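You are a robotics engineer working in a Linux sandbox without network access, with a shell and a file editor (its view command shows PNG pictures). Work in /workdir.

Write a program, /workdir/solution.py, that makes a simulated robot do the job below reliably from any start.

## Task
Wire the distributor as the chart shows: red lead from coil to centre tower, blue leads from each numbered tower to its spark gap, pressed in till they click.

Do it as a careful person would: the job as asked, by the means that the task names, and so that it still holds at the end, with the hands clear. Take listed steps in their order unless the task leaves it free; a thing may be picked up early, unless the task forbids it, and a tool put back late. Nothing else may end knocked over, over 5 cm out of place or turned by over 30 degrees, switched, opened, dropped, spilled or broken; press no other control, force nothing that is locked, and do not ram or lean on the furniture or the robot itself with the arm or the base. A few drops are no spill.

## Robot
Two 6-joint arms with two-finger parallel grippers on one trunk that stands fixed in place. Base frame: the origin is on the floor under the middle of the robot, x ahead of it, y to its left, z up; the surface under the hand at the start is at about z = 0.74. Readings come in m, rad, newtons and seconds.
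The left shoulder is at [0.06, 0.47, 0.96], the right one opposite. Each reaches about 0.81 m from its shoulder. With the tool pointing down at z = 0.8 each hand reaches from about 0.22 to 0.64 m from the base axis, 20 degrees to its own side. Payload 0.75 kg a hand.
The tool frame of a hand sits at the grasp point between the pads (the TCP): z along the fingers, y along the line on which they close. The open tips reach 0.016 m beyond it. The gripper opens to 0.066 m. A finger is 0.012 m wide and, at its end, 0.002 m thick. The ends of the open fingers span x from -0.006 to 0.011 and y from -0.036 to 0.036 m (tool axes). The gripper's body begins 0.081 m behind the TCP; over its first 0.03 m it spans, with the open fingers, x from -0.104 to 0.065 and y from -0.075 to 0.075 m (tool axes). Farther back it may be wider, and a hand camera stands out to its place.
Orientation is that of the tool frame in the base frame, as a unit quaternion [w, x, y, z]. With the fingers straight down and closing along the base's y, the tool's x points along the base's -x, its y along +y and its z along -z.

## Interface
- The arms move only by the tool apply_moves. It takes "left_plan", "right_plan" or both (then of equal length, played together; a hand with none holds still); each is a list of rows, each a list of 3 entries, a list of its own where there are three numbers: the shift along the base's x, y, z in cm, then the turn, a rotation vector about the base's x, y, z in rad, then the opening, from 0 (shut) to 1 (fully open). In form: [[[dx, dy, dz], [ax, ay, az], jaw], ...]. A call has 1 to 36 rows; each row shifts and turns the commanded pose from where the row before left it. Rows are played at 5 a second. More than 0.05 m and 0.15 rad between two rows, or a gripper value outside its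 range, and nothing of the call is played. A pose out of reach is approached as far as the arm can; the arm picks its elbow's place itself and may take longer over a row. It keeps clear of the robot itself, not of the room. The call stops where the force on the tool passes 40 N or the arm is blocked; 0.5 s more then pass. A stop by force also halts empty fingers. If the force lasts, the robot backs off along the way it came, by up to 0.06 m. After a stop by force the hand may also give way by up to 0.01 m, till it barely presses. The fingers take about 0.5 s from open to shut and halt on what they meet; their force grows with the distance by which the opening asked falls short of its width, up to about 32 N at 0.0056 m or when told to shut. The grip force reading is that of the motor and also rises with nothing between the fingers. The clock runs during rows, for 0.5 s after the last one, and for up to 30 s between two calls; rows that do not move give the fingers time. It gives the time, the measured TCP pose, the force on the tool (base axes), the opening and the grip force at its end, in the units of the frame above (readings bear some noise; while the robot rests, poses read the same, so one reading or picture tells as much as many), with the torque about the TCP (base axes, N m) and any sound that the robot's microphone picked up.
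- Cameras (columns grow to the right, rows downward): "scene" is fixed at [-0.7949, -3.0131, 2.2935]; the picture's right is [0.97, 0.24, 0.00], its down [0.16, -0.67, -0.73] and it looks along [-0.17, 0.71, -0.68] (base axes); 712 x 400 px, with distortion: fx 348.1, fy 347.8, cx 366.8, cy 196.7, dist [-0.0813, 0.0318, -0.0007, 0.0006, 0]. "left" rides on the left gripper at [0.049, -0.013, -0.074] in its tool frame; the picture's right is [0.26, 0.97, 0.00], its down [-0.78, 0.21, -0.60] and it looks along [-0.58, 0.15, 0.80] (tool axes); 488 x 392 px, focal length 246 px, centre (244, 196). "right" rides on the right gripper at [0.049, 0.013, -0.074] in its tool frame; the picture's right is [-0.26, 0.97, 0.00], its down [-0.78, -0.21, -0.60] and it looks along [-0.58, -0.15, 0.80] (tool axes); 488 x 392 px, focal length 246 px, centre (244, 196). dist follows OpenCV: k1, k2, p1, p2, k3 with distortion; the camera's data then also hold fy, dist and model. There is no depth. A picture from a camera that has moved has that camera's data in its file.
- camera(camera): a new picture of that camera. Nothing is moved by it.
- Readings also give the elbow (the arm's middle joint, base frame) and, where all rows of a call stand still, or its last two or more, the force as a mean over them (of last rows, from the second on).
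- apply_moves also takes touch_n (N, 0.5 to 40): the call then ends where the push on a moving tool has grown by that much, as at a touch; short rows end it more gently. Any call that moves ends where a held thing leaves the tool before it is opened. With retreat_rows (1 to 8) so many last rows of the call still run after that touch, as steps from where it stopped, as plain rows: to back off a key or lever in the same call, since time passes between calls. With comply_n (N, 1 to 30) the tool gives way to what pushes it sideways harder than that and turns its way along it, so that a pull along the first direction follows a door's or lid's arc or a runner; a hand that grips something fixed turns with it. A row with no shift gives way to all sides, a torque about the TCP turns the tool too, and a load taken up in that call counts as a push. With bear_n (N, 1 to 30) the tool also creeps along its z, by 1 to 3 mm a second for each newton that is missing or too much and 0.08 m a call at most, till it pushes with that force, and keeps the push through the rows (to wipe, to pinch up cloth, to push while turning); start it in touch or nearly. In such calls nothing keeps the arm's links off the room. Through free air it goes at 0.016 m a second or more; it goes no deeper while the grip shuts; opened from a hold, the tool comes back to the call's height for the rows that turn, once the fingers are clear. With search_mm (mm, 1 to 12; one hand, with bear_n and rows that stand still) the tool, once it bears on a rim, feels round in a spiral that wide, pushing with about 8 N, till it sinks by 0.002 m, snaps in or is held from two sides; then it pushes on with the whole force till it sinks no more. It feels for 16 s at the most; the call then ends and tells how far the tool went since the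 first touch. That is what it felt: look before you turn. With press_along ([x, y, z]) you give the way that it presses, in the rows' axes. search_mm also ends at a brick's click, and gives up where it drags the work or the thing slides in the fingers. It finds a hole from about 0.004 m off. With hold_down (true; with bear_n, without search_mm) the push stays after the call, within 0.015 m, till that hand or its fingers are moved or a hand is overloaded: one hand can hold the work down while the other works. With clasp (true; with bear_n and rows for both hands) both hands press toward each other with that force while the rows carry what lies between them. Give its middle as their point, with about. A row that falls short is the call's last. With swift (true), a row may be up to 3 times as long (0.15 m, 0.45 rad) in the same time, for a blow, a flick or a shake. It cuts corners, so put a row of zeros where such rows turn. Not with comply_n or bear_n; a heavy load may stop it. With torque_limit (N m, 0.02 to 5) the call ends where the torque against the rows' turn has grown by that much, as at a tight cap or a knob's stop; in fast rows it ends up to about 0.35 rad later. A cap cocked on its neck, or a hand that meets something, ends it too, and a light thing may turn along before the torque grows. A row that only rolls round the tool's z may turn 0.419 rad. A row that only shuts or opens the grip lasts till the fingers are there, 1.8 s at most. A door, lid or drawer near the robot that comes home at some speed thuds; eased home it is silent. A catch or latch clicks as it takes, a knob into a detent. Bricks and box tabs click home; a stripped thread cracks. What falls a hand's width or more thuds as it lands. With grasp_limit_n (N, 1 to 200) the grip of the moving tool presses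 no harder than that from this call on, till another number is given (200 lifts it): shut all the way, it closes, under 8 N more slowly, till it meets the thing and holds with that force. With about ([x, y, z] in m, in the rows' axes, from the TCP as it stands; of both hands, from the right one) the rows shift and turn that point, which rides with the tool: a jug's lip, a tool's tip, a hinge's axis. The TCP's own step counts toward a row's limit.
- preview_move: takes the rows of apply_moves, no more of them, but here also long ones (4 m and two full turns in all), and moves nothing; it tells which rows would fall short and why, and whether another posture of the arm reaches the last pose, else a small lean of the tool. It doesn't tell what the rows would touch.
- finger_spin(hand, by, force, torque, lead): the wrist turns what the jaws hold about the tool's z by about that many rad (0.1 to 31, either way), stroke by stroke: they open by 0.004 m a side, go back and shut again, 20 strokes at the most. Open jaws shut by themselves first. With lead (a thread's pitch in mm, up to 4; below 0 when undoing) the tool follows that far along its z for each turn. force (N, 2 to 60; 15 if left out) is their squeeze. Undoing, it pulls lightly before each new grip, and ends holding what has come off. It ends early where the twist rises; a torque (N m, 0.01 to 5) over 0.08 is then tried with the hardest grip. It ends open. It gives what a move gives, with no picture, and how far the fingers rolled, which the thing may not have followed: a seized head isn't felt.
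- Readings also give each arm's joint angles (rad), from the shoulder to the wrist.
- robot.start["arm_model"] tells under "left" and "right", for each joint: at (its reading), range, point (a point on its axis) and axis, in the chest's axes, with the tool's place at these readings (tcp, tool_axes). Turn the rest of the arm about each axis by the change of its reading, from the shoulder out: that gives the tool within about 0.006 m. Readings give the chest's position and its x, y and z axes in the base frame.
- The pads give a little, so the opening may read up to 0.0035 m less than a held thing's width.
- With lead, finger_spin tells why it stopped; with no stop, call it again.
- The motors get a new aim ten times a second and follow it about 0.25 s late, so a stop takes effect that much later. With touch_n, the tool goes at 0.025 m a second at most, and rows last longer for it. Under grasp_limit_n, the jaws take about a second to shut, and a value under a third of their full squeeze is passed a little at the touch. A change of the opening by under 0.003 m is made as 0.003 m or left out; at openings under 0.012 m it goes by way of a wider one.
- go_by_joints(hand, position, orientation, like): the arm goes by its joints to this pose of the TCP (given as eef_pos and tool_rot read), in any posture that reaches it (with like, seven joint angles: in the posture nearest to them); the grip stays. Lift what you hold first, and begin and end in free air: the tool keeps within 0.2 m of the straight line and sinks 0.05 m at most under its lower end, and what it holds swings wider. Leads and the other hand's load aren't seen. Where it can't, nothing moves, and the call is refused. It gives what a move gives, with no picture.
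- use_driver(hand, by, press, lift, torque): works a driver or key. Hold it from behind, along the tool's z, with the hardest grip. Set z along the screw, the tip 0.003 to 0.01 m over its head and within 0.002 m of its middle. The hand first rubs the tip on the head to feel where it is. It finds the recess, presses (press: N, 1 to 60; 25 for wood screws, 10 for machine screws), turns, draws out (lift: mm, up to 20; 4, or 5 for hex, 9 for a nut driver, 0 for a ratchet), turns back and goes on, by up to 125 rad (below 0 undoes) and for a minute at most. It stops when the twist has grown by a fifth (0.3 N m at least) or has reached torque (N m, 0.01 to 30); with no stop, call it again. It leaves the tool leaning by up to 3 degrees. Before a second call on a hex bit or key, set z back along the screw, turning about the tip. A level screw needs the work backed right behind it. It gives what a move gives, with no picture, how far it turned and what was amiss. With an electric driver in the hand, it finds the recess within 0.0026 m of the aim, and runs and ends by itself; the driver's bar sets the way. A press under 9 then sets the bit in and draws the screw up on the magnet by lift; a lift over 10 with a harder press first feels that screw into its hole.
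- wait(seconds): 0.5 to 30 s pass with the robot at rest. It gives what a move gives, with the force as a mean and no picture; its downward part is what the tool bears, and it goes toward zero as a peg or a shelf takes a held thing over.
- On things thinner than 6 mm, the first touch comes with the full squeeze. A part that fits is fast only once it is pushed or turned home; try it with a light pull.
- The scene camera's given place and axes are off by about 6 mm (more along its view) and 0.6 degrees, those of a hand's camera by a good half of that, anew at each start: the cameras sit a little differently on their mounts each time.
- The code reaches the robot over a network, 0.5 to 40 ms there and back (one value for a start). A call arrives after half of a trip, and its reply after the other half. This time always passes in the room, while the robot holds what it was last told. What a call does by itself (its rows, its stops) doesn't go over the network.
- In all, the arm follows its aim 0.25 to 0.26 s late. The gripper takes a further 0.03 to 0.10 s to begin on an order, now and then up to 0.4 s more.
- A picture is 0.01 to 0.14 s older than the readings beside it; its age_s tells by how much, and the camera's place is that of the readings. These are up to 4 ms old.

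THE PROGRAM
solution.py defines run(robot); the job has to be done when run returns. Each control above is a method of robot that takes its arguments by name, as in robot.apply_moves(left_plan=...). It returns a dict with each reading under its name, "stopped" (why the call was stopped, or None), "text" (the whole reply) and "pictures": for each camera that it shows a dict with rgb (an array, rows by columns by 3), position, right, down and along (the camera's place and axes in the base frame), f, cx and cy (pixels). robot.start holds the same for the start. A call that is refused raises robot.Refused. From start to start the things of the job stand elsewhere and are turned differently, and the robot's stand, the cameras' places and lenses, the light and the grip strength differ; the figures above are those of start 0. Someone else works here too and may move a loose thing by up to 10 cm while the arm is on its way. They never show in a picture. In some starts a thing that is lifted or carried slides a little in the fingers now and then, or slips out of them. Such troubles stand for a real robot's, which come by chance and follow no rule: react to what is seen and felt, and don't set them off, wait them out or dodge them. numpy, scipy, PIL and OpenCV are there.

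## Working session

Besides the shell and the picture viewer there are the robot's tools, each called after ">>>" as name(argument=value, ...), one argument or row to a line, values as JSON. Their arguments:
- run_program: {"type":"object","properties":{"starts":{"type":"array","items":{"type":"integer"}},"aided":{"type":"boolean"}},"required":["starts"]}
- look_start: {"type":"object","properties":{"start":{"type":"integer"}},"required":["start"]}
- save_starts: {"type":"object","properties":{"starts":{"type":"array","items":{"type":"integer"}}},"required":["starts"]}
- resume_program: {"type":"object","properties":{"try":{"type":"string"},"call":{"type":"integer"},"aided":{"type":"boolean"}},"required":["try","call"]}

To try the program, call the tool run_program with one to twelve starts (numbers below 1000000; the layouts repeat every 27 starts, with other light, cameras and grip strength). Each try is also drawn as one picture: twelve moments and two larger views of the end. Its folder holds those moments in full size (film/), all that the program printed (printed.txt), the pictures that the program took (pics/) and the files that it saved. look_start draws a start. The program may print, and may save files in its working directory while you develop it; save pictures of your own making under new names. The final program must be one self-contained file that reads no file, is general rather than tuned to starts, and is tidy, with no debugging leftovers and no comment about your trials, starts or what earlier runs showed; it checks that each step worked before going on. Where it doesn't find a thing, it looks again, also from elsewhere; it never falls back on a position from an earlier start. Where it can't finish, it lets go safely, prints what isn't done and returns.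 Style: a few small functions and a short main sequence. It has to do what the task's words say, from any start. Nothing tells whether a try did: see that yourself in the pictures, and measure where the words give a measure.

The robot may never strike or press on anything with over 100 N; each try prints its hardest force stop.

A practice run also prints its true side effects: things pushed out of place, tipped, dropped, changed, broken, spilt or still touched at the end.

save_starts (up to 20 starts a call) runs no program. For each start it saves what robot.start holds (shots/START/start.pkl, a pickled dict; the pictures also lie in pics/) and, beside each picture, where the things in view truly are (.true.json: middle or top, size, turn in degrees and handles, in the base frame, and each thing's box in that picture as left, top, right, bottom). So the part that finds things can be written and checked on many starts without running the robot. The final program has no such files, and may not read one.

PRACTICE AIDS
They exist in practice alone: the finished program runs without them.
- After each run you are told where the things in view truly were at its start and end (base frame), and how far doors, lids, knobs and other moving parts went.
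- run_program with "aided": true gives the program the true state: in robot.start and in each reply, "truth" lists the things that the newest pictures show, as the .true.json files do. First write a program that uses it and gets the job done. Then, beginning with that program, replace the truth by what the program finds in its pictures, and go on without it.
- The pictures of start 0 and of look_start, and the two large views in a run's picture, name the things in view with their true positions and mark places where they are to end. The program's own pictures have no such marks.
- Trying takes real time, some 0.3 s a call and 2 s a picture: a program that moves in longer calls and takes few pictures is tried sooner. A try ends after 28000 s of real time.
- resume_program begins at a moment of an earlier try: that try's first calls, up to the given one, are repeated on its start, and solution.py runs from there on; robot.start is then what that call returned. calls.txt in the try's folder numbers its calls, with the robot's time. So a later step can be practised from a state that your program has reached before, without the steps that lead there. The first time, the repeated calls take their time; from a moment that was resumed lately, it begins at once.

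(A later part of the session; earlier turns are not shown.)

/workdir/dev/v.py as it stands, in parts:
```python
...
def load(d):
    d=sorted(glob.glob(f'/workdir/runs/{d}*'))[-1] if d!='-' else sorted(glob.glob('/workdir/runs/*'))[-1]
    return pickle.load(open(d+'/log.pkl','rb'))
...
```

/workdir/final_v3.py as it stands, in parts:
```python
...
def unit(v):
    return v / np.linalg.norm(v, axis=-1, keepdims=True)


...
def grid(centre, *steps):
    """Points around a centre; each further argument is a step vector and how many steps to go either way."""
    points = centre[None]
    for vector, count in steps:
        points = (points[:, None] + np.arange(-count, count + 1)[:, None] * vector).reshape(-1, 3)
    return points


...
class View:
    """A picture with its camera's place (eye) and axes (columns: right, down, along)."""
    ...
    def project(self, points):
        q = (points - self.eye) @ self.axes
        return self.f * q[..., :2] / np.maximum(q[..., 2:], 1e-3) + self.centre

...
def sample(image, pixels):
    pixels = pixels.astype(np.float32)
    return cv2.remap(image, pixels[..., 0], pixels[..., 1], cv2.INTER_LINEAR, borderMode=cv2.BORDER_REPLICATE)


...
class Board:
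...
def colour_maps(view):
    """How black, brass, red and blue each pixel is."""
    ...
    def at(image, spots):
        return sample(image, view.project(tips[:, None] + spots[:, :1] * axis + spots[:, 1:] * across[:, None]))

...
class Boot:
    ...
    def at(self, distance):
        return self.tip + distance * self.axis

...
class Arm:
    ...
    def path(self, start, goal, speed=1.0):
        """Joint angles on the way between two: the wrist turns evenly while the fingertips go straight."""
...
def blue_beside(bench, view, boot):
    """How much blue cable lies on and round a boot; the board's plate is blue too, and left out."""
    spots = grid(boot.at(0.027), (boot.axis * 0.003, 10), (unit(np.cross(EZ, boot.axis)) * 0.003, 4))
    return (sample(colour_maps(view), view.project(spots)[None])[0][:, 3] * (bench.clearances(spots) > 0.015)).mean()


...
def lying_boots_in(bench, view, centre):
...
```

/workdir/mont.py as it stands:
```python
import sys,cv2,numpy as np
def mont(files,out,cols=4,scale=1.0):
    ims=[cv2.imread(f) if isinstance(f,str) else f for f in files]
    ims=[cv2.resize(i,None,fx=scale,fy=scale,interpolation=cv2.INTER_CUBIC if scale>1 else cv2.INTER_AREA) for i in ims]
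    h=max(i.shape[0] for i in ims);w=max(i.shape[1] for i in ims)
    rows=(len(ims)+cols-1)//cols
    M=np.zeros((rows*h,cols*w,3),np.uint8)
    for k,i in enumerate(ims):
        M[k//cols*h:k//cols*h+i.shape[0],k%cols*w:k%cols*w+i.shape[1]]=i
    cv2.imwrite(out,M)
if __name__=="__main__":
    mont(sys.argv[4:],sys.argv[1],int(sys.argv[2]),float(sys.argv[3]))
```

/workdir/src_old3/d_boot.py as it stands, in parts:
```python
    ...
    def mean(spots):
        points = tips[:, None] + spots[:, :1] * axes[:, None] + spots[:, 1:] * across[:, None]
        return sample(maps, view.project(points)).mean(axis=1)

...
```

View /workdir/tmp/m.png

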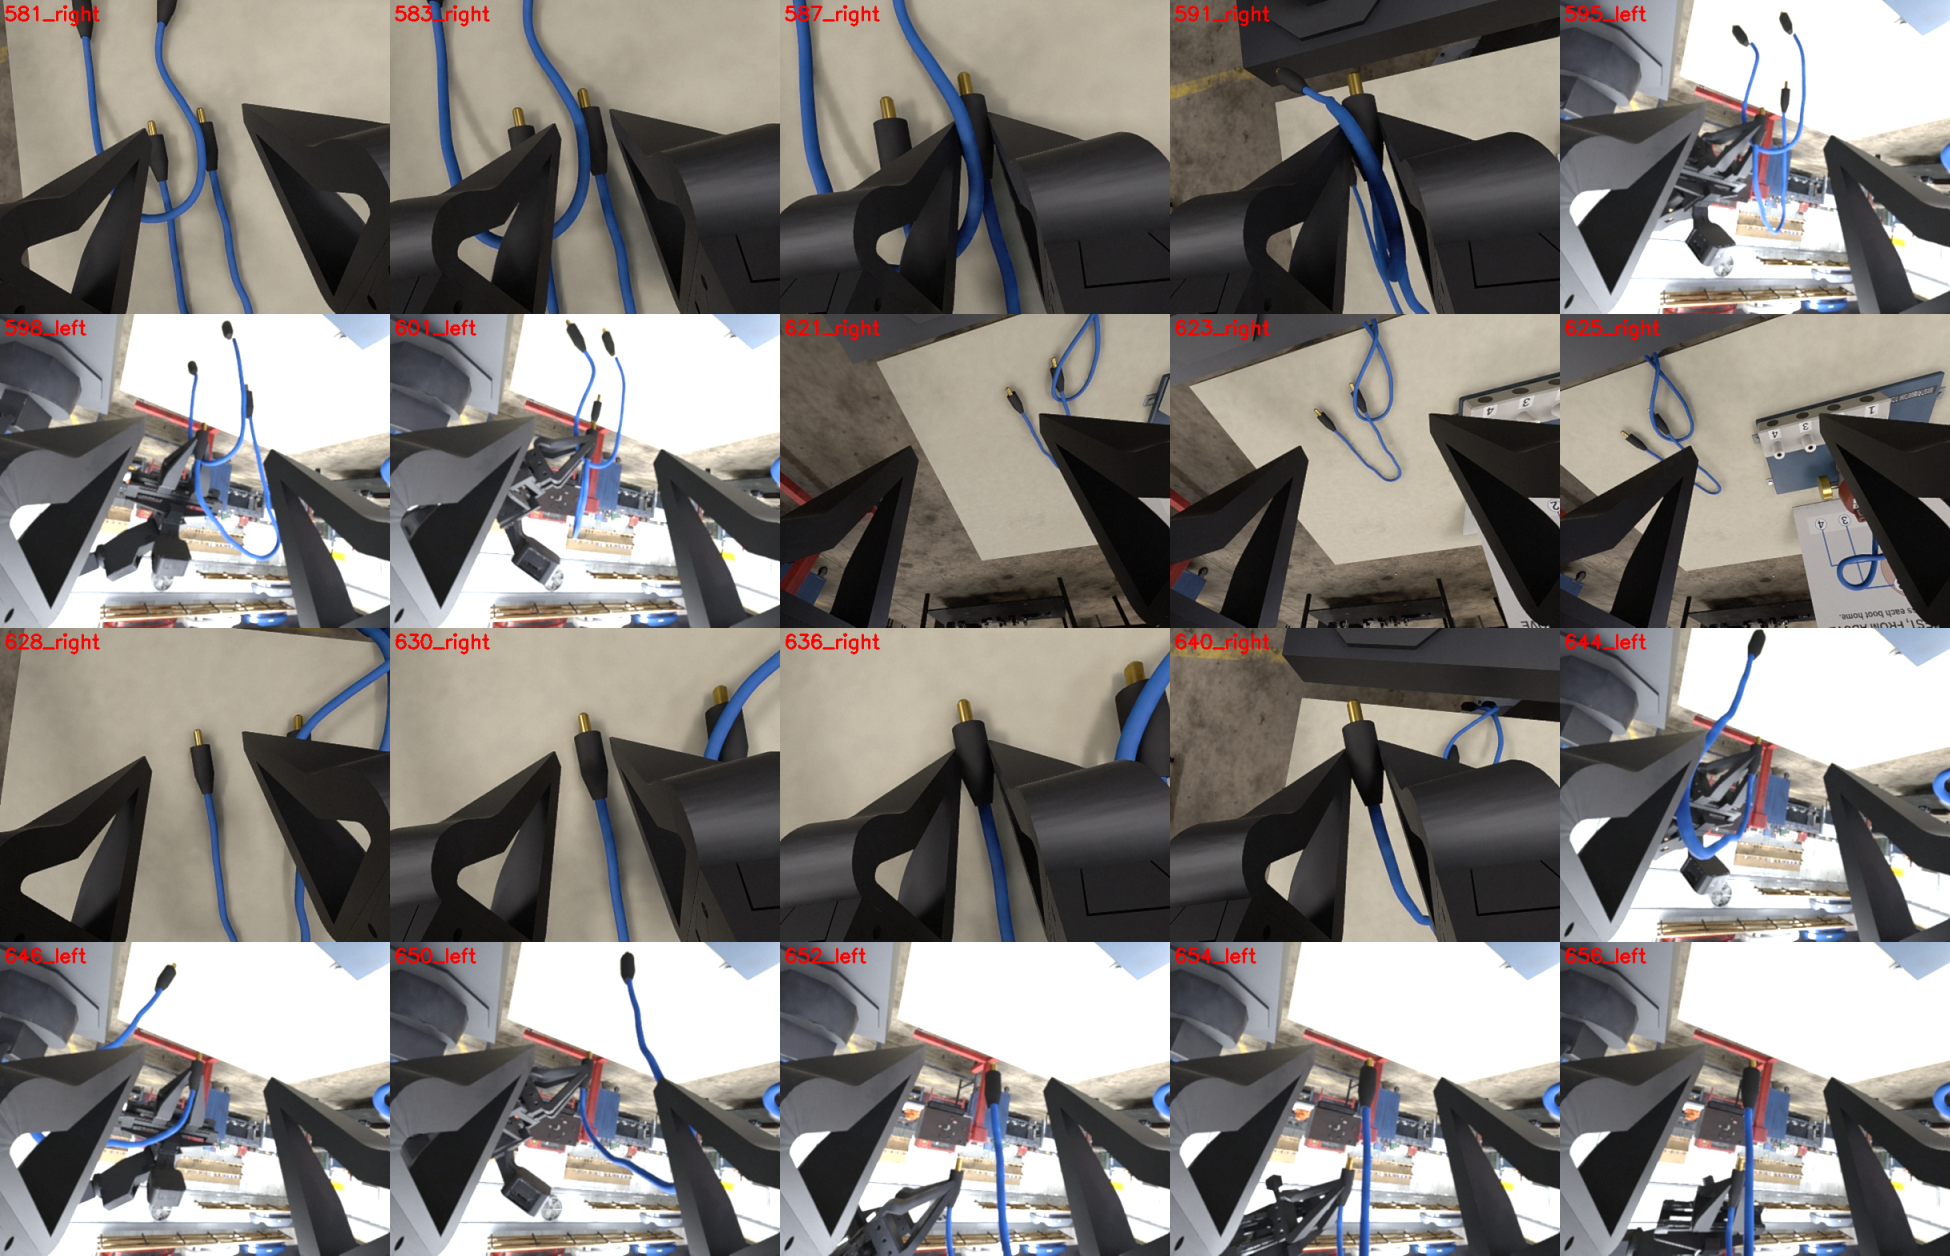

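```bash
cd /workdir && cat src/f_bench.py; cat dev/tail.py
```

```text
# ---------------------------------------------------------------- the bench

# Further things to keep clear of, as boxes in the board's frame: the vacuum can and the chart's place.
KEEP_OUT = np.array([[(24, -82, 50), (73, -30, 100)], [(150, -350, 0), (400, 350, 80)], [(185, -350, 0), (400, 350, 270)]]) * MM
TABLE_EDGES = 0.25, 0.6            # before the board's middle, and on either side of it
STAND = np.array([0.177, 0.84])    # x and z of the front edge of the plate that carries the arms

Lead = namedtuple("Lead", "hand colour sockets")
LEADS = [Lead("left", "red", ("coil", "centre tower")),
         *[Lead("left" if n == 1 else "right", "blue", (f"gap {n}", f"tower {n}")) for n in (1, 2, 3, 4)]]

# How a cable rises from a boot: share of the way to the other socket, height over this one in mm, and stiffness.
LEGS = {"gap": [(0, 40, 1), (0, 85, 1), (-0.02, 130, 0.6), (-0.02, 175, 0.4), (0.04, 208, 0.35), (0.2, 222, 0.35), (0.45, 205, 0.35)],
        "tower": [(0, 40, 1), (0.03, 70, 1), (0.17, 100, 0.7), (0.36, 122, 0.4), (0.55, 142, 0.35)],
        "coil": [(0, 40, 1), (0.04, 85, 1), (0.15, 125, 0.5), (0.3, 165, 0.35), (0.5, 195, 0.35)]}
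LEGS["centre"] = LEGS["coil"]


@lru_cache
def obstacles(plugged):
    """The board's round parts with the boots in these sockets, points on their cables and how stiff each point is."""
    parts, cables = [ROUND_PARTS / MM], [np.zeros((0, 4))]
    for name, other in [ends for lead in LEADS for ends in (lead.sockets, lead.sockets[::-1]) if ends[0] in plugged]:
        (x, y, z), (x1, y1, _) = SOCKETS[name], SOCKETS[other]
        parts += [(x, y, 0, z + 27, 8, 8), (x, y, 0, z + 42, 5, 5)]
        leg = np.array([(x + share * (x1 - x), y + share * (y1 - y), z + rise, stiff) for share, rise, stiff in LEGS[name.split()[0]]])
        cables += [np.linspace(a, b, 2, endpoint=False) for a, b in zip(leg, leg[1:])] + [leg[-1]]
    cables = np.vstack(cables)
    return np.vstack(parts) * MM, cables[:, :3] * MM, cables[:, 3]


class Bench:
    """The arms, the board and the sockets that hold a boot."""

    def __init__(self, robot):
        self.arms = self.left, self.right = Arm(robot, "left"), Arm(robot, "right")
        self.board = self.chart = self.busy = self.watcher = None
        self.sightings, self.plugged = [], ()
        self.lying, self.awkward, self.dropped = [], [], False
        self.side = 0     # of the held boot's fellow: 1 is to the left, 0 unknown
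        self.slung = 0    # the end of the gripper's rail over which the held lead hangs, if any
        self.grabs = 0    # attempts at a lying boot since one was last taken
        self.begin(LEADS[0])

    def begin(self, lead):
        self.lead, self.choice, self.failed = lead, (None, None), []
        self.expected = self.doubtful = None
        self.rejections, self.setbacks, self.patience, self.sought = 0, 0, np.inf, False

    def other(self, arm):
        return self.left if arm is self.right else self.right

    def anchor(self):
        """Where the lead in hand is plugged in, while that is so at one end only; else None."""
        ends = [self.board.socket(name) for name in self.lead.sockets if name in self.plugged]
        return ends[0] if len(ends) == 1 else None

    def is_stray(self, boot):
        """A boot flat on the table is taken for another lead's, unless the one sought is near and was looked for in vain."""
        flat = boot.at(0.027)[2] < TABLE + 0.018 and boot.axis[2] < 0.45
        return (flat and self.anchor() is not None and self.lead in LEADS[1:-1]
                and not (self.sought and np.linalg.norm(boot.at(0.027) - self.anchor()) < 0.25))

    def seated(self):
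        return [Boot(self.board.socket(name) - PIN * EZ, EZ) for name in self.plugged]

    def heading(self, arm, degrees):
        """A direction, counted from the board's x away from the arm's own side."""
        return self.board.yaw - degrees * DEG * arm.side

    def failures(self, kind, vector, within):
        """How often a choice like this has ended in a mishap."""
        return sum(np.linalg.norm(vector - other) < within for other_kind, other in self.failed if other_kind == kind)

    def clearances(self, centres, radii=0.0):
        """How far each ball is from the board, the boots in it and the chart."""
        p, parts = self.board.local(centres)[:, None], obstacles(self.plugged)[0]
        to_parts = np.maximum(np.hypot(p[..., 0] - parts[:, 0], p[..., 1] - parts[:, 1]) - (parts[:, 4] + parts[:, 5]) / 2, 0)
        to_parts = np.hypot(to_parts, np.maximum(p[..., 2] - parts[:, 3], 0))
        boxes = np.vstack([BOXES, KEEP_OUT])
        to_boxes = np.linalg.norm(np.maximum(np.maximum(boxes[:, 0] - p, p - boxes[:, 1]), 0), axis=2)
        return np.minimum(to_parts.min(axis=1), to_boxes.min(axis=1)) - radii

    def room(self, centres, radii):
        """How far some balls are from the board, the table and the robot's stand."""
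        to_stand = np.linalg.norm(np.maximum(centres[:, ::2] - STAND, 0), axis=1)
        return (np.minimum.reduce([self.clearances(centres), centres[:, 2] - TABLE + 0.008, to_stand]) - radii).min()

    def need_room(self, arm, point, axes, opening):
        if self.room(*arm.balls(point, axes, opening)) < -0.004:
            raise Trouble(f"there is no room for the {arm.name} hand")

    def snag(self, centres, radii):
        """How badly some balls run into the cables that are in, from 0 to 1."""
        _, points, stiffness = obstacles(self.plugged)
        gaps = (cdist(points, self.board.local(centres)) - radii).min(axis=1)
        return (0.8 * stiffness * ramp(gaps, 0.012, -0.015) + 0.2 * ramp(gaps, 0.06, 0) ** 2).max(initial=0)

    def strain(self, arm, point, axes, opening, room=0.003):
        """How awkward a tool pose is: 0 when it is easy, above 10 when it is out of the question."""
        q = arm.solve(point, axes)
        if q is None:
            return 100.0
        balls = arm.balls(point, axes, opening)
        return float(4 * ramp(arm.stretch(point, axes), 0.58, 0.602) + 3 * ramp(q[4], 0.35, 0.14) + 3 * ramp(abs(q[3]), 2.4, 2.75)
                     + 8 * max(0.0, 1 - self.room(*balls) / room) ** 2 + 8 * self.snag(*balls))

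    def easiest(self, arm, choices, room=0.003, swing=0.0, opening=None):
        """Of some (cost, pose, ...), the one with the least cost, strain and turning of the forearm."""
        def total(choice):
            q = arm.solve(*choice[1])
            if q is None:
                return np.inf
            return choice[0] + self.strain(arm, *choice[1], opening or max(arm.opening, arm.width), room) + swing * abs(q - arm.q)[3]

        return min(choices, key=total)

    def nearly(self, arm, point, axes, step=0.07):
        """A pose, leaned a little where that suits the wrist better."""
        return self.easiest(arm, [((abs(lean) + abs(veer)) / step, (point, turn(EZ * veer) @ turn(axes[:, 1] * lean) @ axes))
                                  for lean in np.arange(-3, 4) * step for veer in np.arange(-3, 4) * step], 0.002, 1.0)[1]

    def free_loop(self):
        """Points on the cable of a lead that is half in."""
        stops = [self.expected.at(0.06), self.expected.at(0.22), self.anchor() + 0.2 * EZ]
        return np.vstack([np.linspace(a, b, 7) for a, b in zip(stops, stops[1:])])

    def leeway(self, arm, q):
        """How far the hand and its boot are from the board and the cables, and a lead that is half in from being taut."""
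        (centres, radii), slack = arm.balls(*arm.pose(q), arm.opening if arm.held is None else arm.width), 1
        if arm.held is not None:
            boot = [arm.place(arm.held.at(s), q) for s in (0, 0.02, 0.04)]
            centres, radii = np.vstack([centres, boot]), np.r_[radii, 0, 0.008, 0.008]
            if self.anchor() is not None:
                slack = (0.2 if self.lead.colour == "red" else 0.26) - np.linalg.norm(boot[1] - self.anchor())
        elif arm is self.busy and self.expected and self.anchor() is not None:
            slack = (cdist(self.free_loop(), centres) - radii).min() - 0.02
        return min(self.room(centres, radii), 0.015) - 0.03 * self.snag(centres, radii) + 0.3 * min(slack, 0)

    def travel(self, arm, point, axes, speed=1.5, within=0.02):
        """Goes to a pose by the shortest way that leaves enough leeway: straight, or lifted and drawn back at its ends."""
        ends = [arm.pose(), (point, axes)]
        goal = arm.solve(point, axes)
        if goal is None:
            raise Trouble(f"the {arm.name} arm can't reach {point.round(2)}")
        ways = []
        for lift, *backs in ((0,), (0, 0, 0), (0.03, 0, 0), (0, 0.05, 0.05), (0.02, 0.11), (0.04, 0.05, 0.05), (0.02, 0, 0.11),
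                             (0.02, 0.11, 0.11), (0.08, 0.15), (0.1, 0.05, 0.05), (0.02, 0.18, 0.18), (0.1, 0.15, 0.15)):
            vias = [arm.solve(np.r_[p[:2], max(ends[0][0][2], point[2]) + lift] - back * level(bearing(a[:, 2] - a[:, 0])), a)
                    for (p, a), back in zip(ends, backs)]
            stops = [arm.q, *[via for via in vias if via is not None], goal]
            path = [q for a, b in zip(stops, stops[1:]) for q in arm.path(a, b, speed)]
            tips = np.array([arm.place(TIPS, q) for q in path])
            wanted = np.minimum.reduce([np.full(len(path), 0.015)] + [
                self.leeway(arm, q) + 0.2 * np.linalg.norm(tips - arm.place(TIPS, q), axis=1) for q in (arm.q, goal)])
            ways.append((min([self.leeway(arm, q) for q in path] - wanted) - 0.0002 * len(ways), path))
            if ways[-1][0] > -0.004:
                break
        margin, path = max(ways, key=lambda way: way[0])
        if len(ways) > 1: note('  way', len(ways), margin / MM)
        arm.follow(path)
        if np.linalg.norm(arm.pose()[0] - point) > within:
            arm.go(point, axes, 0.6, within)

    def park_pose(self, arm):
        return np.array([0.26, 0.47 * arm.side, 1.04]), tool_axes(-0.3 * arm.side, 15 * DEG)

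    def park(self, arm):
        self.travel(arm, *self.park_pose(arm))
        arm.opening = FULL_OPENING
        arm.reset(*self.park_pose(arm))

    def use(self, arm):
        """Makes this the arm that works, and gets the other out of its way."""
        if self.busy not in (None, arm):
            self.travel(self.busy, *self.park_pose(self.busy), 2)
        self.busy = arm

    def dismiss_watcher(self):
        watcher, self.watcher = self.watcher, None
        if watcher:
            self.travel(watcher, *self.park_pose(watcher), 2)

    def calibrate(self, viewer, latest):
        """Adds a view, given in the board's frame, and fits the board's place, the joints' zeros and the cameras' mounts anew."""
        self.sightings.append((viewer, viewer.reading, latest))
        spread = np.tile(np.repeat([0.04, 0.002, 0.004], [6, 3, 3]), 2)

        def misfit(x):
            board, errors = Board(*x[:3]), {self.left: x[3:15], self.right: x[15:]}
            rows = []
            for arm, reading, view in self.sightings:
                eye, axes = arm.camera_pose(reading, errors[arm])
                rows += [(board.world(view.eye) - eye) / MM, turn_of(board.axes @ view.axes @ axes.T) / (0.2 * DEG)]
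            return np.r_[np.concatenate(rows), x[3:] / spread, x[2] / 0.2]

        start = np.r_[self.board.origin[:2], self.board.yaw, self.left.errors, self.right.errors]
        x = least_squares(misfit, start, loss="soft_l1", f_scale=2, x_scale=0.01, max_nfev=15).x
        self.board, self.left.errors, self.right.errors = Board(*x[:3]), x[3:15], x[15:]

    def find_board(self, arm):
        """Looks for the board without knowing where it is, from several places if need be."""
        for y, heading in ((0.16, -20), (0.05, -10), (0.28, -25), (0.05, -30), (0.14, -40)):
            y = arm.side * np.clip(y + (self.board.origin[1] * arm.side if self.board else 0), 0, 0.4)
            arm.go(np.array([0.26, y, 1.06]), tool_axes(heading * arm.side * DEG, 8 * DEG), 1.5, 0.03)
            view = arm.look()
            agree, eye, axes = search_board(view)
            if agree > 280:
                if self.board is None:
                    yaw = turn_of(view.axes @ axes.T)[2]
                    self.board = Board(*(view.eye - turn(EZ * yaw) @ eye)[:2], yaw)
                view.eye, view.axes = eye, axes
                return self.calibrate(arm, view)
        raise Trouble("the board is nowhere to be seen")

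    def survey(self):
        """Finds the board and the chart, and calibrates each arm by looking at the board from several sides."""
        for arm in self.arms:
            arm.reset(*self.park_pose(arm))
            arm.feel_slack()
        for arm in self.arms:
            self.find_board(arm)
            for heading, pitch, distance in ((50, -10, 0.36), (35, 30, 0.31), (5, 50, 0.31), (45, 55, 0.30), (80, 45, 0.32)):
                pose = arm.watch_pose(self.board.world(np.array([0, 0, 0.08])),
                                      self.heading(arm, heading), pitch * DEG, distance)
                if self.strain(arm, *pose, FULL_OPENING, 0.04) < 7:
                    self.travel(arm, *pose, 2)
                    view = arm.look()
                    _, pixels, normals = self.board.edges(view)
                    (du, dv), _ = view.best_shift(pixels, normals, 30)
                    view.axes = view.axes @ turn(np.array([dv, -du, 0]) / view.f)
                    if self.board.align(view, (8, 6, 5, 4, 3, 2, 2)) > 230:
                        view.eye, view.axes = self.board.local(view.eye), self.board.axes.T @ view.axes
                        self.calibrate(arm, view)
            self.park(arm)
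        self.chart = self.board.world(find_chart([view for *_, view in self.sightings]))
        self.sightings.clear()

    def close_look(self, arm):
        """A view from near the board, with the camera's pose corrected by the board's edges: afresh, or as last time."""
        view = arm.look()
        points, pixels, normals = self.board.edges(view)
        eye, axes, view.agree, view.board, fits = view.eye, view.axes, 0, self.board, []
        if len(points) > 30:
            (du, dv), _ = view.best_shift(pixels, normals, 12)
            distance = np.median((points - eye) @ axes[:, 2])
            for shift in (-axes @ np.array([du, dv, 0]) * distance / view.f, arm.correction):
                view.eye, view.axes = eye + shift, axes
                fits.append((self.board.align(view, (5, 4, 3, 2, 2), 0.002, 0.008), view.eye, view.axes))
            view.agree, view.eye, view.axes = max(fits, key=lambda fit: fit[0])
            arm.correction = view.eye - eye + distance * (view.axes - axes)[:, 2]
        return view

    def aim_at(self, arm, point, heading, pitch, distance):
        """Turns the open hand's camera to a point, from about this side; tells whether it could."""
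        arm.opening = FULL_OPENING
        pose = self.easiest(arm, [((abs(veer) + abs(lean)) * 4, arm.watch_pose(point, heading + veer, pitch + lean, distance + back))
                                  for veer in np.arange(-4, 5) * 0.15 for lean in np.arange(-3, 3) * 0.15 for back in (0, 0.04)],
                            0.02, 0.3)[1]
        with suppress(Trouble):
            if self.strain(arm, *pose, FULL_OPENING, 0.02) < 7:
                self.travel(arm, *pose)
                return True
        return False

# ---- development only
import pickle, sys, traceback
np.set_printoptions(precision=3, suppress=True, linewidth=220, floatmode='maxprec')
LOG = []; CALLS = [0]; TRUTH = [None]; VIEWS = []
def fmt(x):
    if isinstance(x, np.ndarray): return str(x.round(1 if np.abs(x).max(initial=0) > 1.5 else 3))
    if isinstance(x, (float, np.floating)): return f'{x:.2f}'
    if isinstance(x, (list, tuple)): return '(' + ' '.join(map(fmt, x)) + ')'
    return str(x)
OUT = open('notes.txt', 'w')
def note(*a):
    OUT.write(f'c{CALLS[0]} p{len(LOG) - 1} ' + ' '.join(map(fmt, a)) + '\n'); OUT.flush()
class Spy:
    def __init__(s, robot): s.robot = robot; s.start = robot.start; s.Refused = robot.Refused
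    def __getattr__(s, k):
        def f(**kw):
            CALLS[0] += 1; r = getattr(s.robot, k)(**kw); TRUTH[0] = r.get('truth')
            extra = [l[:260] for l in r['text'].split('\n') if not l.startswith(('left_', 'right_', 'chest', 'time', 'head', 'stops so far')) and 'joints allow' not in l and l != 'heard: snap']
            if k == 'camera': s.last = r['pictures'][kw['camera']]
            elif extra or r['stopped']: note('!!', 'snap' in r['text'], [e.replace('out of reach, approached as far as the arm can', 'oor').replace('(the readings are from after the stop)', '') for e in extra])
            return r
        return f
_look = Arm.look
def look(self):
    if len(LOG) > 700: raise RuntimeError('budget')
    v = _look(self); rgb = self.robot.last['rgb']
    LOG.append(dict(jpg=cv2.imencode('.jpg', rgb, [1, 97])[1], arm=self.name, tag=sys._getframe(1).f_code.co_name + '/' + sys._getframe(2).f_code.co_name, eye0=v.eye, axes0=v.axes, f=v.f,
                    reading=self.reading, errors=self.errors, mount=self.mount, truth=TRUTH[0], call=CALLS[0], width=self.width, fits=[], view=v.__dict__,
                    board=None if BENCH[0].board is None else (*BENCH[0].board.origin[:2], BENCH[0].board.yaw)))
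    v.log = LOG[-1]
    for old in LOG[:-6]:
        if 'view' in old: d = old.pop('view'); old.update(eye=d['eye'], axes=d['axes'])
    return v
Arm.look = look
_fitted = Boot.fitted
def fitted(self, views, *a, **k):
    b = _fitted(self, views, *a, **k); views[0].log['fits'].append((b.tip, b.axis, b.agree)); return b
Boot.fitted = fitted
BENCH = [None]
_init = Bench.__init__
def init(self, robot): BENCH[0] = self; _init(self, robot)
Bench.__init__ = init
STATES = {}
def mark(bench, lead):
    arm = getattr(bench, lead.hand); note('=====', LEADS.index(lead), len(bench.plugged), arm.reply['time'])
    keep = lambda o, skip: {k: v for k, v in o.__dict__.items() if k not in skip}; e = bench.expected
    STATES[CALLS[0]] = dict(chart=bench.chart, lead=LEADS.index(lead), board=(*bench.board.origin[:2], bench.board.yaw), plugged=bench.plugged, expected=e and (e.tip, e.axis, e.colour),
        lying=[(b.tip, b.axis, b.colour) for b in bench.lying], arms={n: pickle.loads(pickle.dumps(keep(getattr(bench, n), ('robot', 'reply', 'held')))) for n in ('left', 'right')})
    pickle.dump(STATES, open('states.pkl', 'wb'))
def oops(trouble):
    tb = traceback.extract_tb(sys.exc_info()[2]); note('OOPS', str(trouble)[:60], '/'.join(f.name for f in tb[1:])); A = BENCH[0].busy; note('  at', (BENCH[0].board.local(A.pose()[0]) / MM).round(), A.pose()[1][:, 2], A.q.round(2), A.force, A.torque)
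    bench = BENCH[0]; arm = bench.busy; other = bench.left if arm is bench.right else bench.right
    if np.linalg.norm(other.pose()[0] - bench.park_pose(other)[0]) < .05 and np.linalg.norm(arm.pose()[0] - bench.board.origin) < .3:
        with suppress(Trouble):
            bench.aim_at(other, bench.board.world(np.array([-.02, 0, .15])), bench.heading(other, 65), 45 * DEG, .45); observe(other); bench.travel(other, *bench.park_pose(other), 2)
def observe(arm): arm.look(); note('observed')
def resumed(robot):
    import base64
    st = pickle.loads(base64.b64decode(RESUME)); bench = Bench(robot); bench.board = Board(*st['board']); bench.plugged = st['plugged']; bench.lying = [Boot(*b) for b in st['lying']]
    bench.chart = st.get('chart', np.array([[.9, .2, .74], [.9, -.2, .74], [.9, -.2, 1], [.9, .2, 1]]))
    bench.expected = st['expected'] and Boot(*st['expected'])
    for n, d in st['arms'].items(): getattr(bench, n).__dict__.update(d)
    bench.busy = getattr(bench, LEADS[st['lead']].hand)
    for lead in LEADS[st['lead']:st['lead'] + COUNT]: wire(bench, lead)
    print(bench.plugged)
import os
if 'FORCE' in globals():
    _second = second_end; DONE = set()
    def second_end(bench, name):
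        if LEADS.index(bench.lead) == FORCE[int(abs(bench.board.origin[1]) * 1e6) % len(FORCE)] and bench.lead not in DONE: DONE.add(bench.lead); bench.setbacks = 9; return
        _second(bench, name)
if 'UPTO' in globals():
    _wire = wire
    def wire(bench, lead):
        if LEADS.index(lead) > UPTO: raise RuntimeError('upto')
        _wire(bench, lead)
_run = resumed if 'RESUME' in globals() else run
def run(robot):
    try: _run(Spy(robot))
    except Exception: note('EXC', repr(sys.exc_info()[1])[:150], [f.name for f in traceback.extract_tb(sys.exc_info()[2])][2:], traceback.extract_tb(sys.exc_info()[2])[-1].lineno); print(repr(sys.exc_info()[1])[:150])
    for old in LOG:
        if 'view' in old: d = old.pop('view'); old.update(eye=d['eye'], axes=d['axes'])
    pickle.dump(LOG, open('log.pkl', 'wb'))
```

```bash
cd /workdir && sed -n 1,60p src/b_view.py && grep -n "def colour_maps" -A32 src/*.py && grep -n "def sample" -A10 src/*.py && grep -n "class Boot" -A22 src/d_boot.py && grep -n "def has_boot" -A4 src/e_arm.py && grep -n "def look" -A14 src/e_arm.py; nproc; grep -n "tangled\|clutter" src/*.py
```

```text
# ---------------------------------------------------------------- pictures

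class View:
    """A picture with its camera's place (eye) and axes (columns: right, down, along)."""

    def __init__(self, picture):
        self.rgb = picture["rgb"].astype(np.float32) / 255
        self.lab = cv2.GaussianBlur(cv2.cvtColor(self.rgb, cv2.COLOR_RGB2Lab), (0, 0), 0.8)
        self.size = np.array(self.rgb.shape[1::-1])
        self.f = picture["f"]
        self.centre = np.array([picture["cx"], picture["cy"]]) - 0.5
        self.eye = np.array(picture["position"], float)
        self.axes = Rotation.from_matrix(np.array([picture[k] for k in ("right", "down", "along")]).T).as_matrix()
        self.board = None

    def project(self, points):
        q = (points - self.eye) @ self.axes
        return self.f * q[..., :2] / np.maximum(q[..., 2:], 1e-3) + self.centre

    def ray(self, pixel):
        return unit(self.axes @ np.append((pixel - self.centre) / self.f, 1))

    def outline(self, points, tangents):
        """Pixels and edge normals of outline points, and which of them lie in the picture."""
        pixels = self.project(points)
        along = unit(self.project(points + 1e-4 * tangents) - pixels + 1e-9)
        return pixels, along[..., ::-1] * [-1, 1], ((pixels > 4) & (pixels < self.size - 5)).all(axis=-1)

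    def nearest_edges(self, pixels, normals, reach):
        """Looks along each normal for an edge; gives its place and a weight."""
        steps = np.arange(-reach - 1, reach + 1.1, 0.5)
        line = pixels[:, None] + steps[:, None] * normals[:, None]
        colours = sum(sample(self.lab, line + k * normals[:, None, ::-1] * [-1, 1]) for k in (-1, 0, 1)) / 3
        slope = np.linalg.norm(colours[:, 2:] - colours[:, :-2], axis=2)
        before, at, after, steps = slope[:, :-2], slope[:, 1:-1], slope[:, 2:], steps[2:-2]
        merit = np.where((at > before) & (at >= after), np.minimum(at, 12) * np.exp(-(steps / reach) ** 2), 0)
        best = np.arange(len(pixels)), merit.argmax(axis=1)
        offset = steps[best[1]] + 0.25 * (before - after)[best] / np.minimum((before - 2 * at + after)[best], -1e-6)
        weight = np.clip((at[best] - 1.2) / 5, 0, 1) * (merit[best] > 0)
        return pixels + np.clip(offset, -reach, reach)[:, None] * normals, weight

    @cached_property
    def edge_maps(self):
        """For eight directions, how much of an edge each pixel is; the maps have a margin."""
        gx, gy = cv2.Sobel(self.lab, -1, 1, 0) / 8, cv2.Sobel(self.lab, -1, 0, 1) / 8
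        slopes = [np.linalg.norm(gx * np.cos(a) + gy * np.sin(a), axis=2) for a in np.arange(8) * np.pi / 8]
        return np.array([np.pad(cv2.GaussianBlur((on - off) / (on + off + 4), (0, 0), 1.2), 32)
                         for on, off in zip(slopes, slopes[4:] + slopes[:4])])

    def on_edges(self, points, tangents):
        """How well each point of an outline lies on an edge of its own direction."""
        pixels, normals, inside = self.outline(points, tangents)
        u, v = np.moveaxis(np.round(pixels).astype(int) + 32, -1, 0) * inside
        return self.edge_maps[edge_kinds(normals), v, u]

    def best_shift(self, pixels, normals, reach):
        """The shift in pixels that lays an outline best on edges of its own direction, and its score."""
        side = 2 * reach + 1
        score = np.zeros((side, side), np.float32)
src/d_boot.py:21:def colour_maps(view):
src/d_boot.py-22-    """How black, brass, red and blue each pixel is."""
src/d_boot.py-23-    r, g, b = cv2.GaussianBlur(view.rgb, (0, 0), 0.8).transpose(2, 0, 1)
src/d_boot.py-24-    top = np.maximum(np.maximum(r, g), b)
src/d_boot.py-25-    light = np.percentile(top, 92)
src/d_boot.py-26-    scale = top + 0.04
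src/d_boot.py-27-    black = ramp(top / light, 0.62, 0.42) * ramp((top - np.minimum(np.minimum(r, g), b)) / light, 0.16, 0.08)
src/d_boot.py-28-    brass = ramp((g - b) / scale, 0.14, 0.30) * ramp((r - g) / scale, 0.42, 0.30) * ramp((r - g) / scale, -0.04, 0.03)
src/d_boot.py-29-    red = ramp((r - g) / scale, 0.25, 0.50)
src/d_boot.py-30-    blue = ramp((b - r) / scale, 0.20, 0.45)
src/d_boot.py-31-    return np.dstack([black, brass, red, blue])
src/d_boot.py-32-
src/d_boot.py-33-
src/d_boot.py-34-def boot_scores(view, maps, tips, axis):
src/d_boot.py-35-    """For each guess, how much it looks like a boot, and how red and how blue its cable is."""
src/d_boot.py-36-    across = unit(np.cross(axis, tips - view.eye))
src/d_boot.py-37-
src/d_boot.py-38-    def at(image, spots):
src/d_boot.py-39-        return sample(image, view.project(tips[:, None] + spots[:, :1] * axis + spots[:, 1:] * across[:, None]))
src/d_boot.py-40-
src/d_boot.py-41-    flanks, ends = (ramp(np.linalg.norm(at(view.lab, pairs[:, 0]) - at(view.lab, pairs[:, 1]), axis=2), 2, 10).mean(axis=1)
src/d_boot.py-42-                    for pairs in (FLANK_PAIRS, END_PAIRS))
src/d_boot.py-43-    black, brass, cable = (at(maps, spots).mean(axis=1) for spots in (BLACK_SPOTS, BRASS_SPOTS, CABLE_SPOTS))
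src/d_boot.py-44-    return flanks * ends * black[:, 0] ** 2 * (0.5 + 0.5 * brass[:, 1]) * (0.3 + 0.7 * cable[:, 2:].max(axis=1)), cable[:, 2:]
src/d_boot.py-45-
src/d_boot.py-46-
src/d_boot.py-47-class Boot:
src/d_boot.py-48-    """A boot by its pin's tip and its axis, which points to the cable; tail leads from the tip to points on the cable."""
src/d_boot.py-49-
src/d_boot.py-50-    def __init__(self, tip, axis, colour=None, tail=np.zeros((0, 3))):
src/d_boot.py-51-        self.tip, self.axis, self.colour, self.tail = tip, unit(axis), colour, tail
src/d_boot.py-52-
src/d_boot.py-53-    def at(self, distance):
src/b_view.py:71:def sample(image, pixels):
src/b_view.py-72-    pixels = pixels.astype(np.float32)
src/b_view.py-73-    return cv2.remap(image, pixels[..., 0], pixels[..., 1], cv2.INTER_LINEAR, borderMode=cv2.BORDER_REPLICATE)
src/b_view.py-74-
src/b_view.py-75-
src/b_view.py-76-def circle(centre, radius, count, u=EX, v=EY):
src/b_view.py-77-    """Points and tangents."""
src/b_view.py-78-    a = np.linspace(0, 2 * np.pi, count, endpoint=False)[:, None]
src/b_view.py-79-    return centre + radius * (np.cos(a) * u + np.sin(a) * v), np.cos(a) * v - np.sin(a) * u
src/b_view.py-80-
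src/b_view.py-81-
47:class Boot:
48-    """A boot by its pin's tip and its axis, which points to the cable; tail leads from the tip to points on the cable."""
49-
50-    def __init__(self, tip, axis, colour=None, tail=np.zeros((0, 3))):
51-        self.tip, self.axis, self.colour, self.tail = tip, unit(axis), colour, tail
52-
53-    def at(self, distance):
54-        return self.tip + distance * self.axis
55-
56-    def overlaps(self, other, eye):
57-        """Whether the two look like one boot from there."""
58-        mine, theirs = (unit(np.array([boot.at(s) for s in (0.022, 0.032, 0.042)]) - eye) for boot in (self, other))
59-        return np.linalg.norm(mine[:, None] - theirs, axis=2).min() * np.linalg.norm(self.tip - eye) < 0.008
60-
61-    def edges(self, eye):
62-        parts = []
63-        for (s0, r0), (s1, r1), count in zip(BOOT[[0, 1, 3, 4]], BOOT[[1, 2, 4, 5]], (1, 6, 9, 7)):
64-            parts += flanks(eye, self.at(s0), self.axis, s1 - s0, r0, r1, count)
65-        across = unit(np.cross(self.axis, eye - self.tip))
66-        near = np.cross(across, self.axis)
67-        for (s, r), count in zip(BOOT[[0, 3, 5]], (4, 9, 5)):
68-            side = 1 if s > PIN or (eye - self.at(s)) @ self.axis > 0 else -1
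69-            a = np.linspace(-1, 1, count)[:, None]
207:    def has_boot(self):
208-        return 0.011 < self.width < 0.019
209-
210-    def camera_pose(self, reading, errors):
211-        point, axes = self.pose(reading + errors[:6])
214:    def look(self):
215-        view = View(self.robot.camera(camera=self.name)["pictures"][self.name])
216-        if self.mount is None:
217-            w, *xyz = self.reply[f"{self.name}_tool_rot"]
218-            axes = Rotation.from_quat([*xyz, w]).as_matrix()
219-            self.mount = axes.T @ (view.eye - self.reply[f"{self.name}_eef_pos"]), axes.T @ view.axes
220-        view.eye, view.axes = self.camera_pose(self.reading, self.errors)
221-        return view
222-
223-    def seen_pose(self, view):
224-        """The tool's pose as it follows from a view whose camera pose has been corrected."""
225-        axes = view.axes @ (turn(self.errors[9:]) @ self.mount[1]).T
226-        return view.eye - axes @ (self.mount[0] + self.errors[6:9]), axes
227-
228-    def watch_pose(self, point, heading, pitch, distance):
2
src/g_grip.py:104:def clutter(view, boot):
src/g_grip.py:130:            boot.clutter, boot.cable = clutter(view, boot), cable_fan(view, boot)
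src/g_grip.py:131:            boot.tangled = boot.colour == "red" and blue_beside(bench, view, boot) > 0.05
src/i_main.py:21:                + 6 * boot.clutter + 7 * (crossed and bench.lead is LEADS[2]) + 4 * (1 - boot.agree)
src/i_main.py:27:    note([(b.colour, b.at(.027)[:2], round(bearing(b.axis) / DEG), b.clutter, int(lies[b].side), round(lies[b].bend / DEG), lies[b].untidy) for b in boots])
src/i_main.py:49:        on_top = [other for other in bench.lying for boot in boots if boot.tangled and not tidied
```

```bash
cd /workdir && grep -h " held " runs/0[56]*/notes.txt | awk '{print $NF}' | sort -n | awk '{b=int($1*2)/2; c[b]++} END {for (k in c) print k, c[k]}' | sort -n
```

```text
0 9
14.5 7
15 524
15.5 104
16 187
16.5 6
```

```bash
cd /workdir && cat > tmp/cov.py <<'E'
import json,glob,sys,cv2,numpy as np,pickle,time,os
os.environ['OMP_NUM_THREADS']='1'
sys.path.insert(0,'/workdir')
import final_v3 as S
from multiprocessing import Pool
class B:
    def clearances(self,c): return np.ones(len(c))
def job(f):
    cv2.setNumThreads(1)
    d=json.load(open(f)); im=cv2.imread(f[:-4]+'png'); d['rgb']=im[...,::-1]
    v=S.View(d); out=[]
    for b in S.lying_boots_in(B(),v,np.array([0.37,d['position'][1],S.TABLE+0.009])):
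        u,w=v.project(b.at(0.027)).astype(int)
        pad=cv2.copyMakeBorder(im,50,50,50,50,0)
        crop=pad[max(w+10,0):w+90,max(u+10,0):u+90]
        sp=S.grid(b.at(0.027),(b.axis*0.003,5),(S.unit(np.cross(S.EZ,b.axis))*0.003,4))
        short=S.sample(S.colour_maps(v),v.project(sp)[None])[0][:,3].mean()
        out.append(dict(f=f,col=b.colour,bb=S.blue_beside(B(),v,b),short=short,cl=b.clutter,ag=b.agree,p=b.at(0.027),crop=crop))
    return out
fs=[]
for run in sys.argv[1:]:
    for f in sorted(glob.glob(f'/workdir/runs/{run}/pics/*t.json'),key=lambda f:int(f.split('/')[-1].split('_')[0])):
        d=json.load(open(f)); n=int(f.split('/')[-1].split('_')[0]); p=d['position']
        if abs(p[0]-0.17)<0.015 and abs(p[2]-1.088)<0.015 and not('244' in run and n>700): fs.append(f)
print(len(fs)); t=time.time()
with Pool(2) as P: R=sum(P.map(job,fs,1),[])
print(time.time()-t,len(R))
pickle.dump(R,open('/workdir/tmp/cov.pkl','wb'))
E
OMP_NUM_THREADS=1 OPENBLAS_NUM_THREADS=1 timeout 280 python tmp/cov.py 069_start244 069_start243 069_start239 069_start246 069_start242 069_start241 && python - <<'E'
import pickle,cv2,numpy as np,sys
sys.path.insert(0,'/workdir')
from mont import mont
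R=[r for r in pickle.load(open('/workdir/tmp/cov.pkl','rb')) if r['col']=='blue']
print(np.histogram([r['bb'] for r in R],bins=[0,.01,.02,.03,.04,.05,.07,.1,.15,.2,1]))
for r in R:
    if '244' in r['f'] and r['f'].split('/')[-1][:3] in('574','576','578','621','623','625'): print(r['f'][-14:],r['p'].round(3),'bb %.2f sh %.2f cl %.2f ag %.2f'%(r['bb'],r['short'],r['cl'],r['ag']))
R.sort(key=lambda r:-r['bb']); ims=[]
for r in R[:50]:
    im=cv2.resize(r['crop'],(180,180),interpolation=cv2.INTER_CUBIC); im=np.clip(im*(220/np.percentile(im,95)),0,255).astype(np.uint8)
    cv2.putText(im,'%.2f %.2f c%.2f'%(r['bb'],r['short'],r['cl']),(2,14),0,0.5,(0,0,255),1); cv2.putText(im,r['f'].split('/')[-3][-3:]+' '+r['f'].split('/')[-1][:4],(2,175),0,0.5,(0,0,255),1); ims.append(im)
mont(ims,'/workdir/tmp/m.png',10,1)
E
```

```text
127
14.370145559310913 379
(array([253,  51,   5,   1,   3,   4,   3,   3,   2,   7]), array([0.  , 0.01, 0.02, 0.03, 0.04, 0.05, 0.07, 0.1 , 0.15, 0.2 , 1.  ]))
574_right.json [ 0.375 -0.481  0.746] bb 0.00 sh 0.00 cl 0.00 ag 0.91
574_right.json [ 0.242 -0.447  0.745] bb 0.01 sh 0.00 cl 0.00 ag 0.85
574_right.json [ 0.232 -0.534  0.745] bb 0.01 sh 0.00 cl 0.00 ag 0.88
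576_right.json [ 0.245 -0.546  0.75 ] bb 0.01 sh 0.00 cl 0.55 ag 0.87
576_right.json [ 0.255 -0.457  0.748] bb 0.01 sh 0.00 cl 0.00 ag 0.89
576_right.json [ 0.395 -0.492  0.748] bb 0.00 sh 0.00 cl 0.07 ag 0.90
576_right.json [ 0.391 -0.445  0.747] bb 0.24 sh 0.30 cl 0.18 ag 0.72
621_right.json [ 0.296 -0.433  0.746] bb 0.01 sh 0.00 cl 0.00 ag 0.92
623_right.json [ 0.313 -0.441  0.748] bb 0.01 sh 0.00 cl 0.01 ag 0.83
623_right.json [ 0.31  -0.366  0.747] bb 0.32 sh 0.27 cl 0.75 ag 0.59
625_right.json [ 0.305 -0.374  0.748] bb 0.27 sh 0.17 cl 1.02 ag 0.56
```

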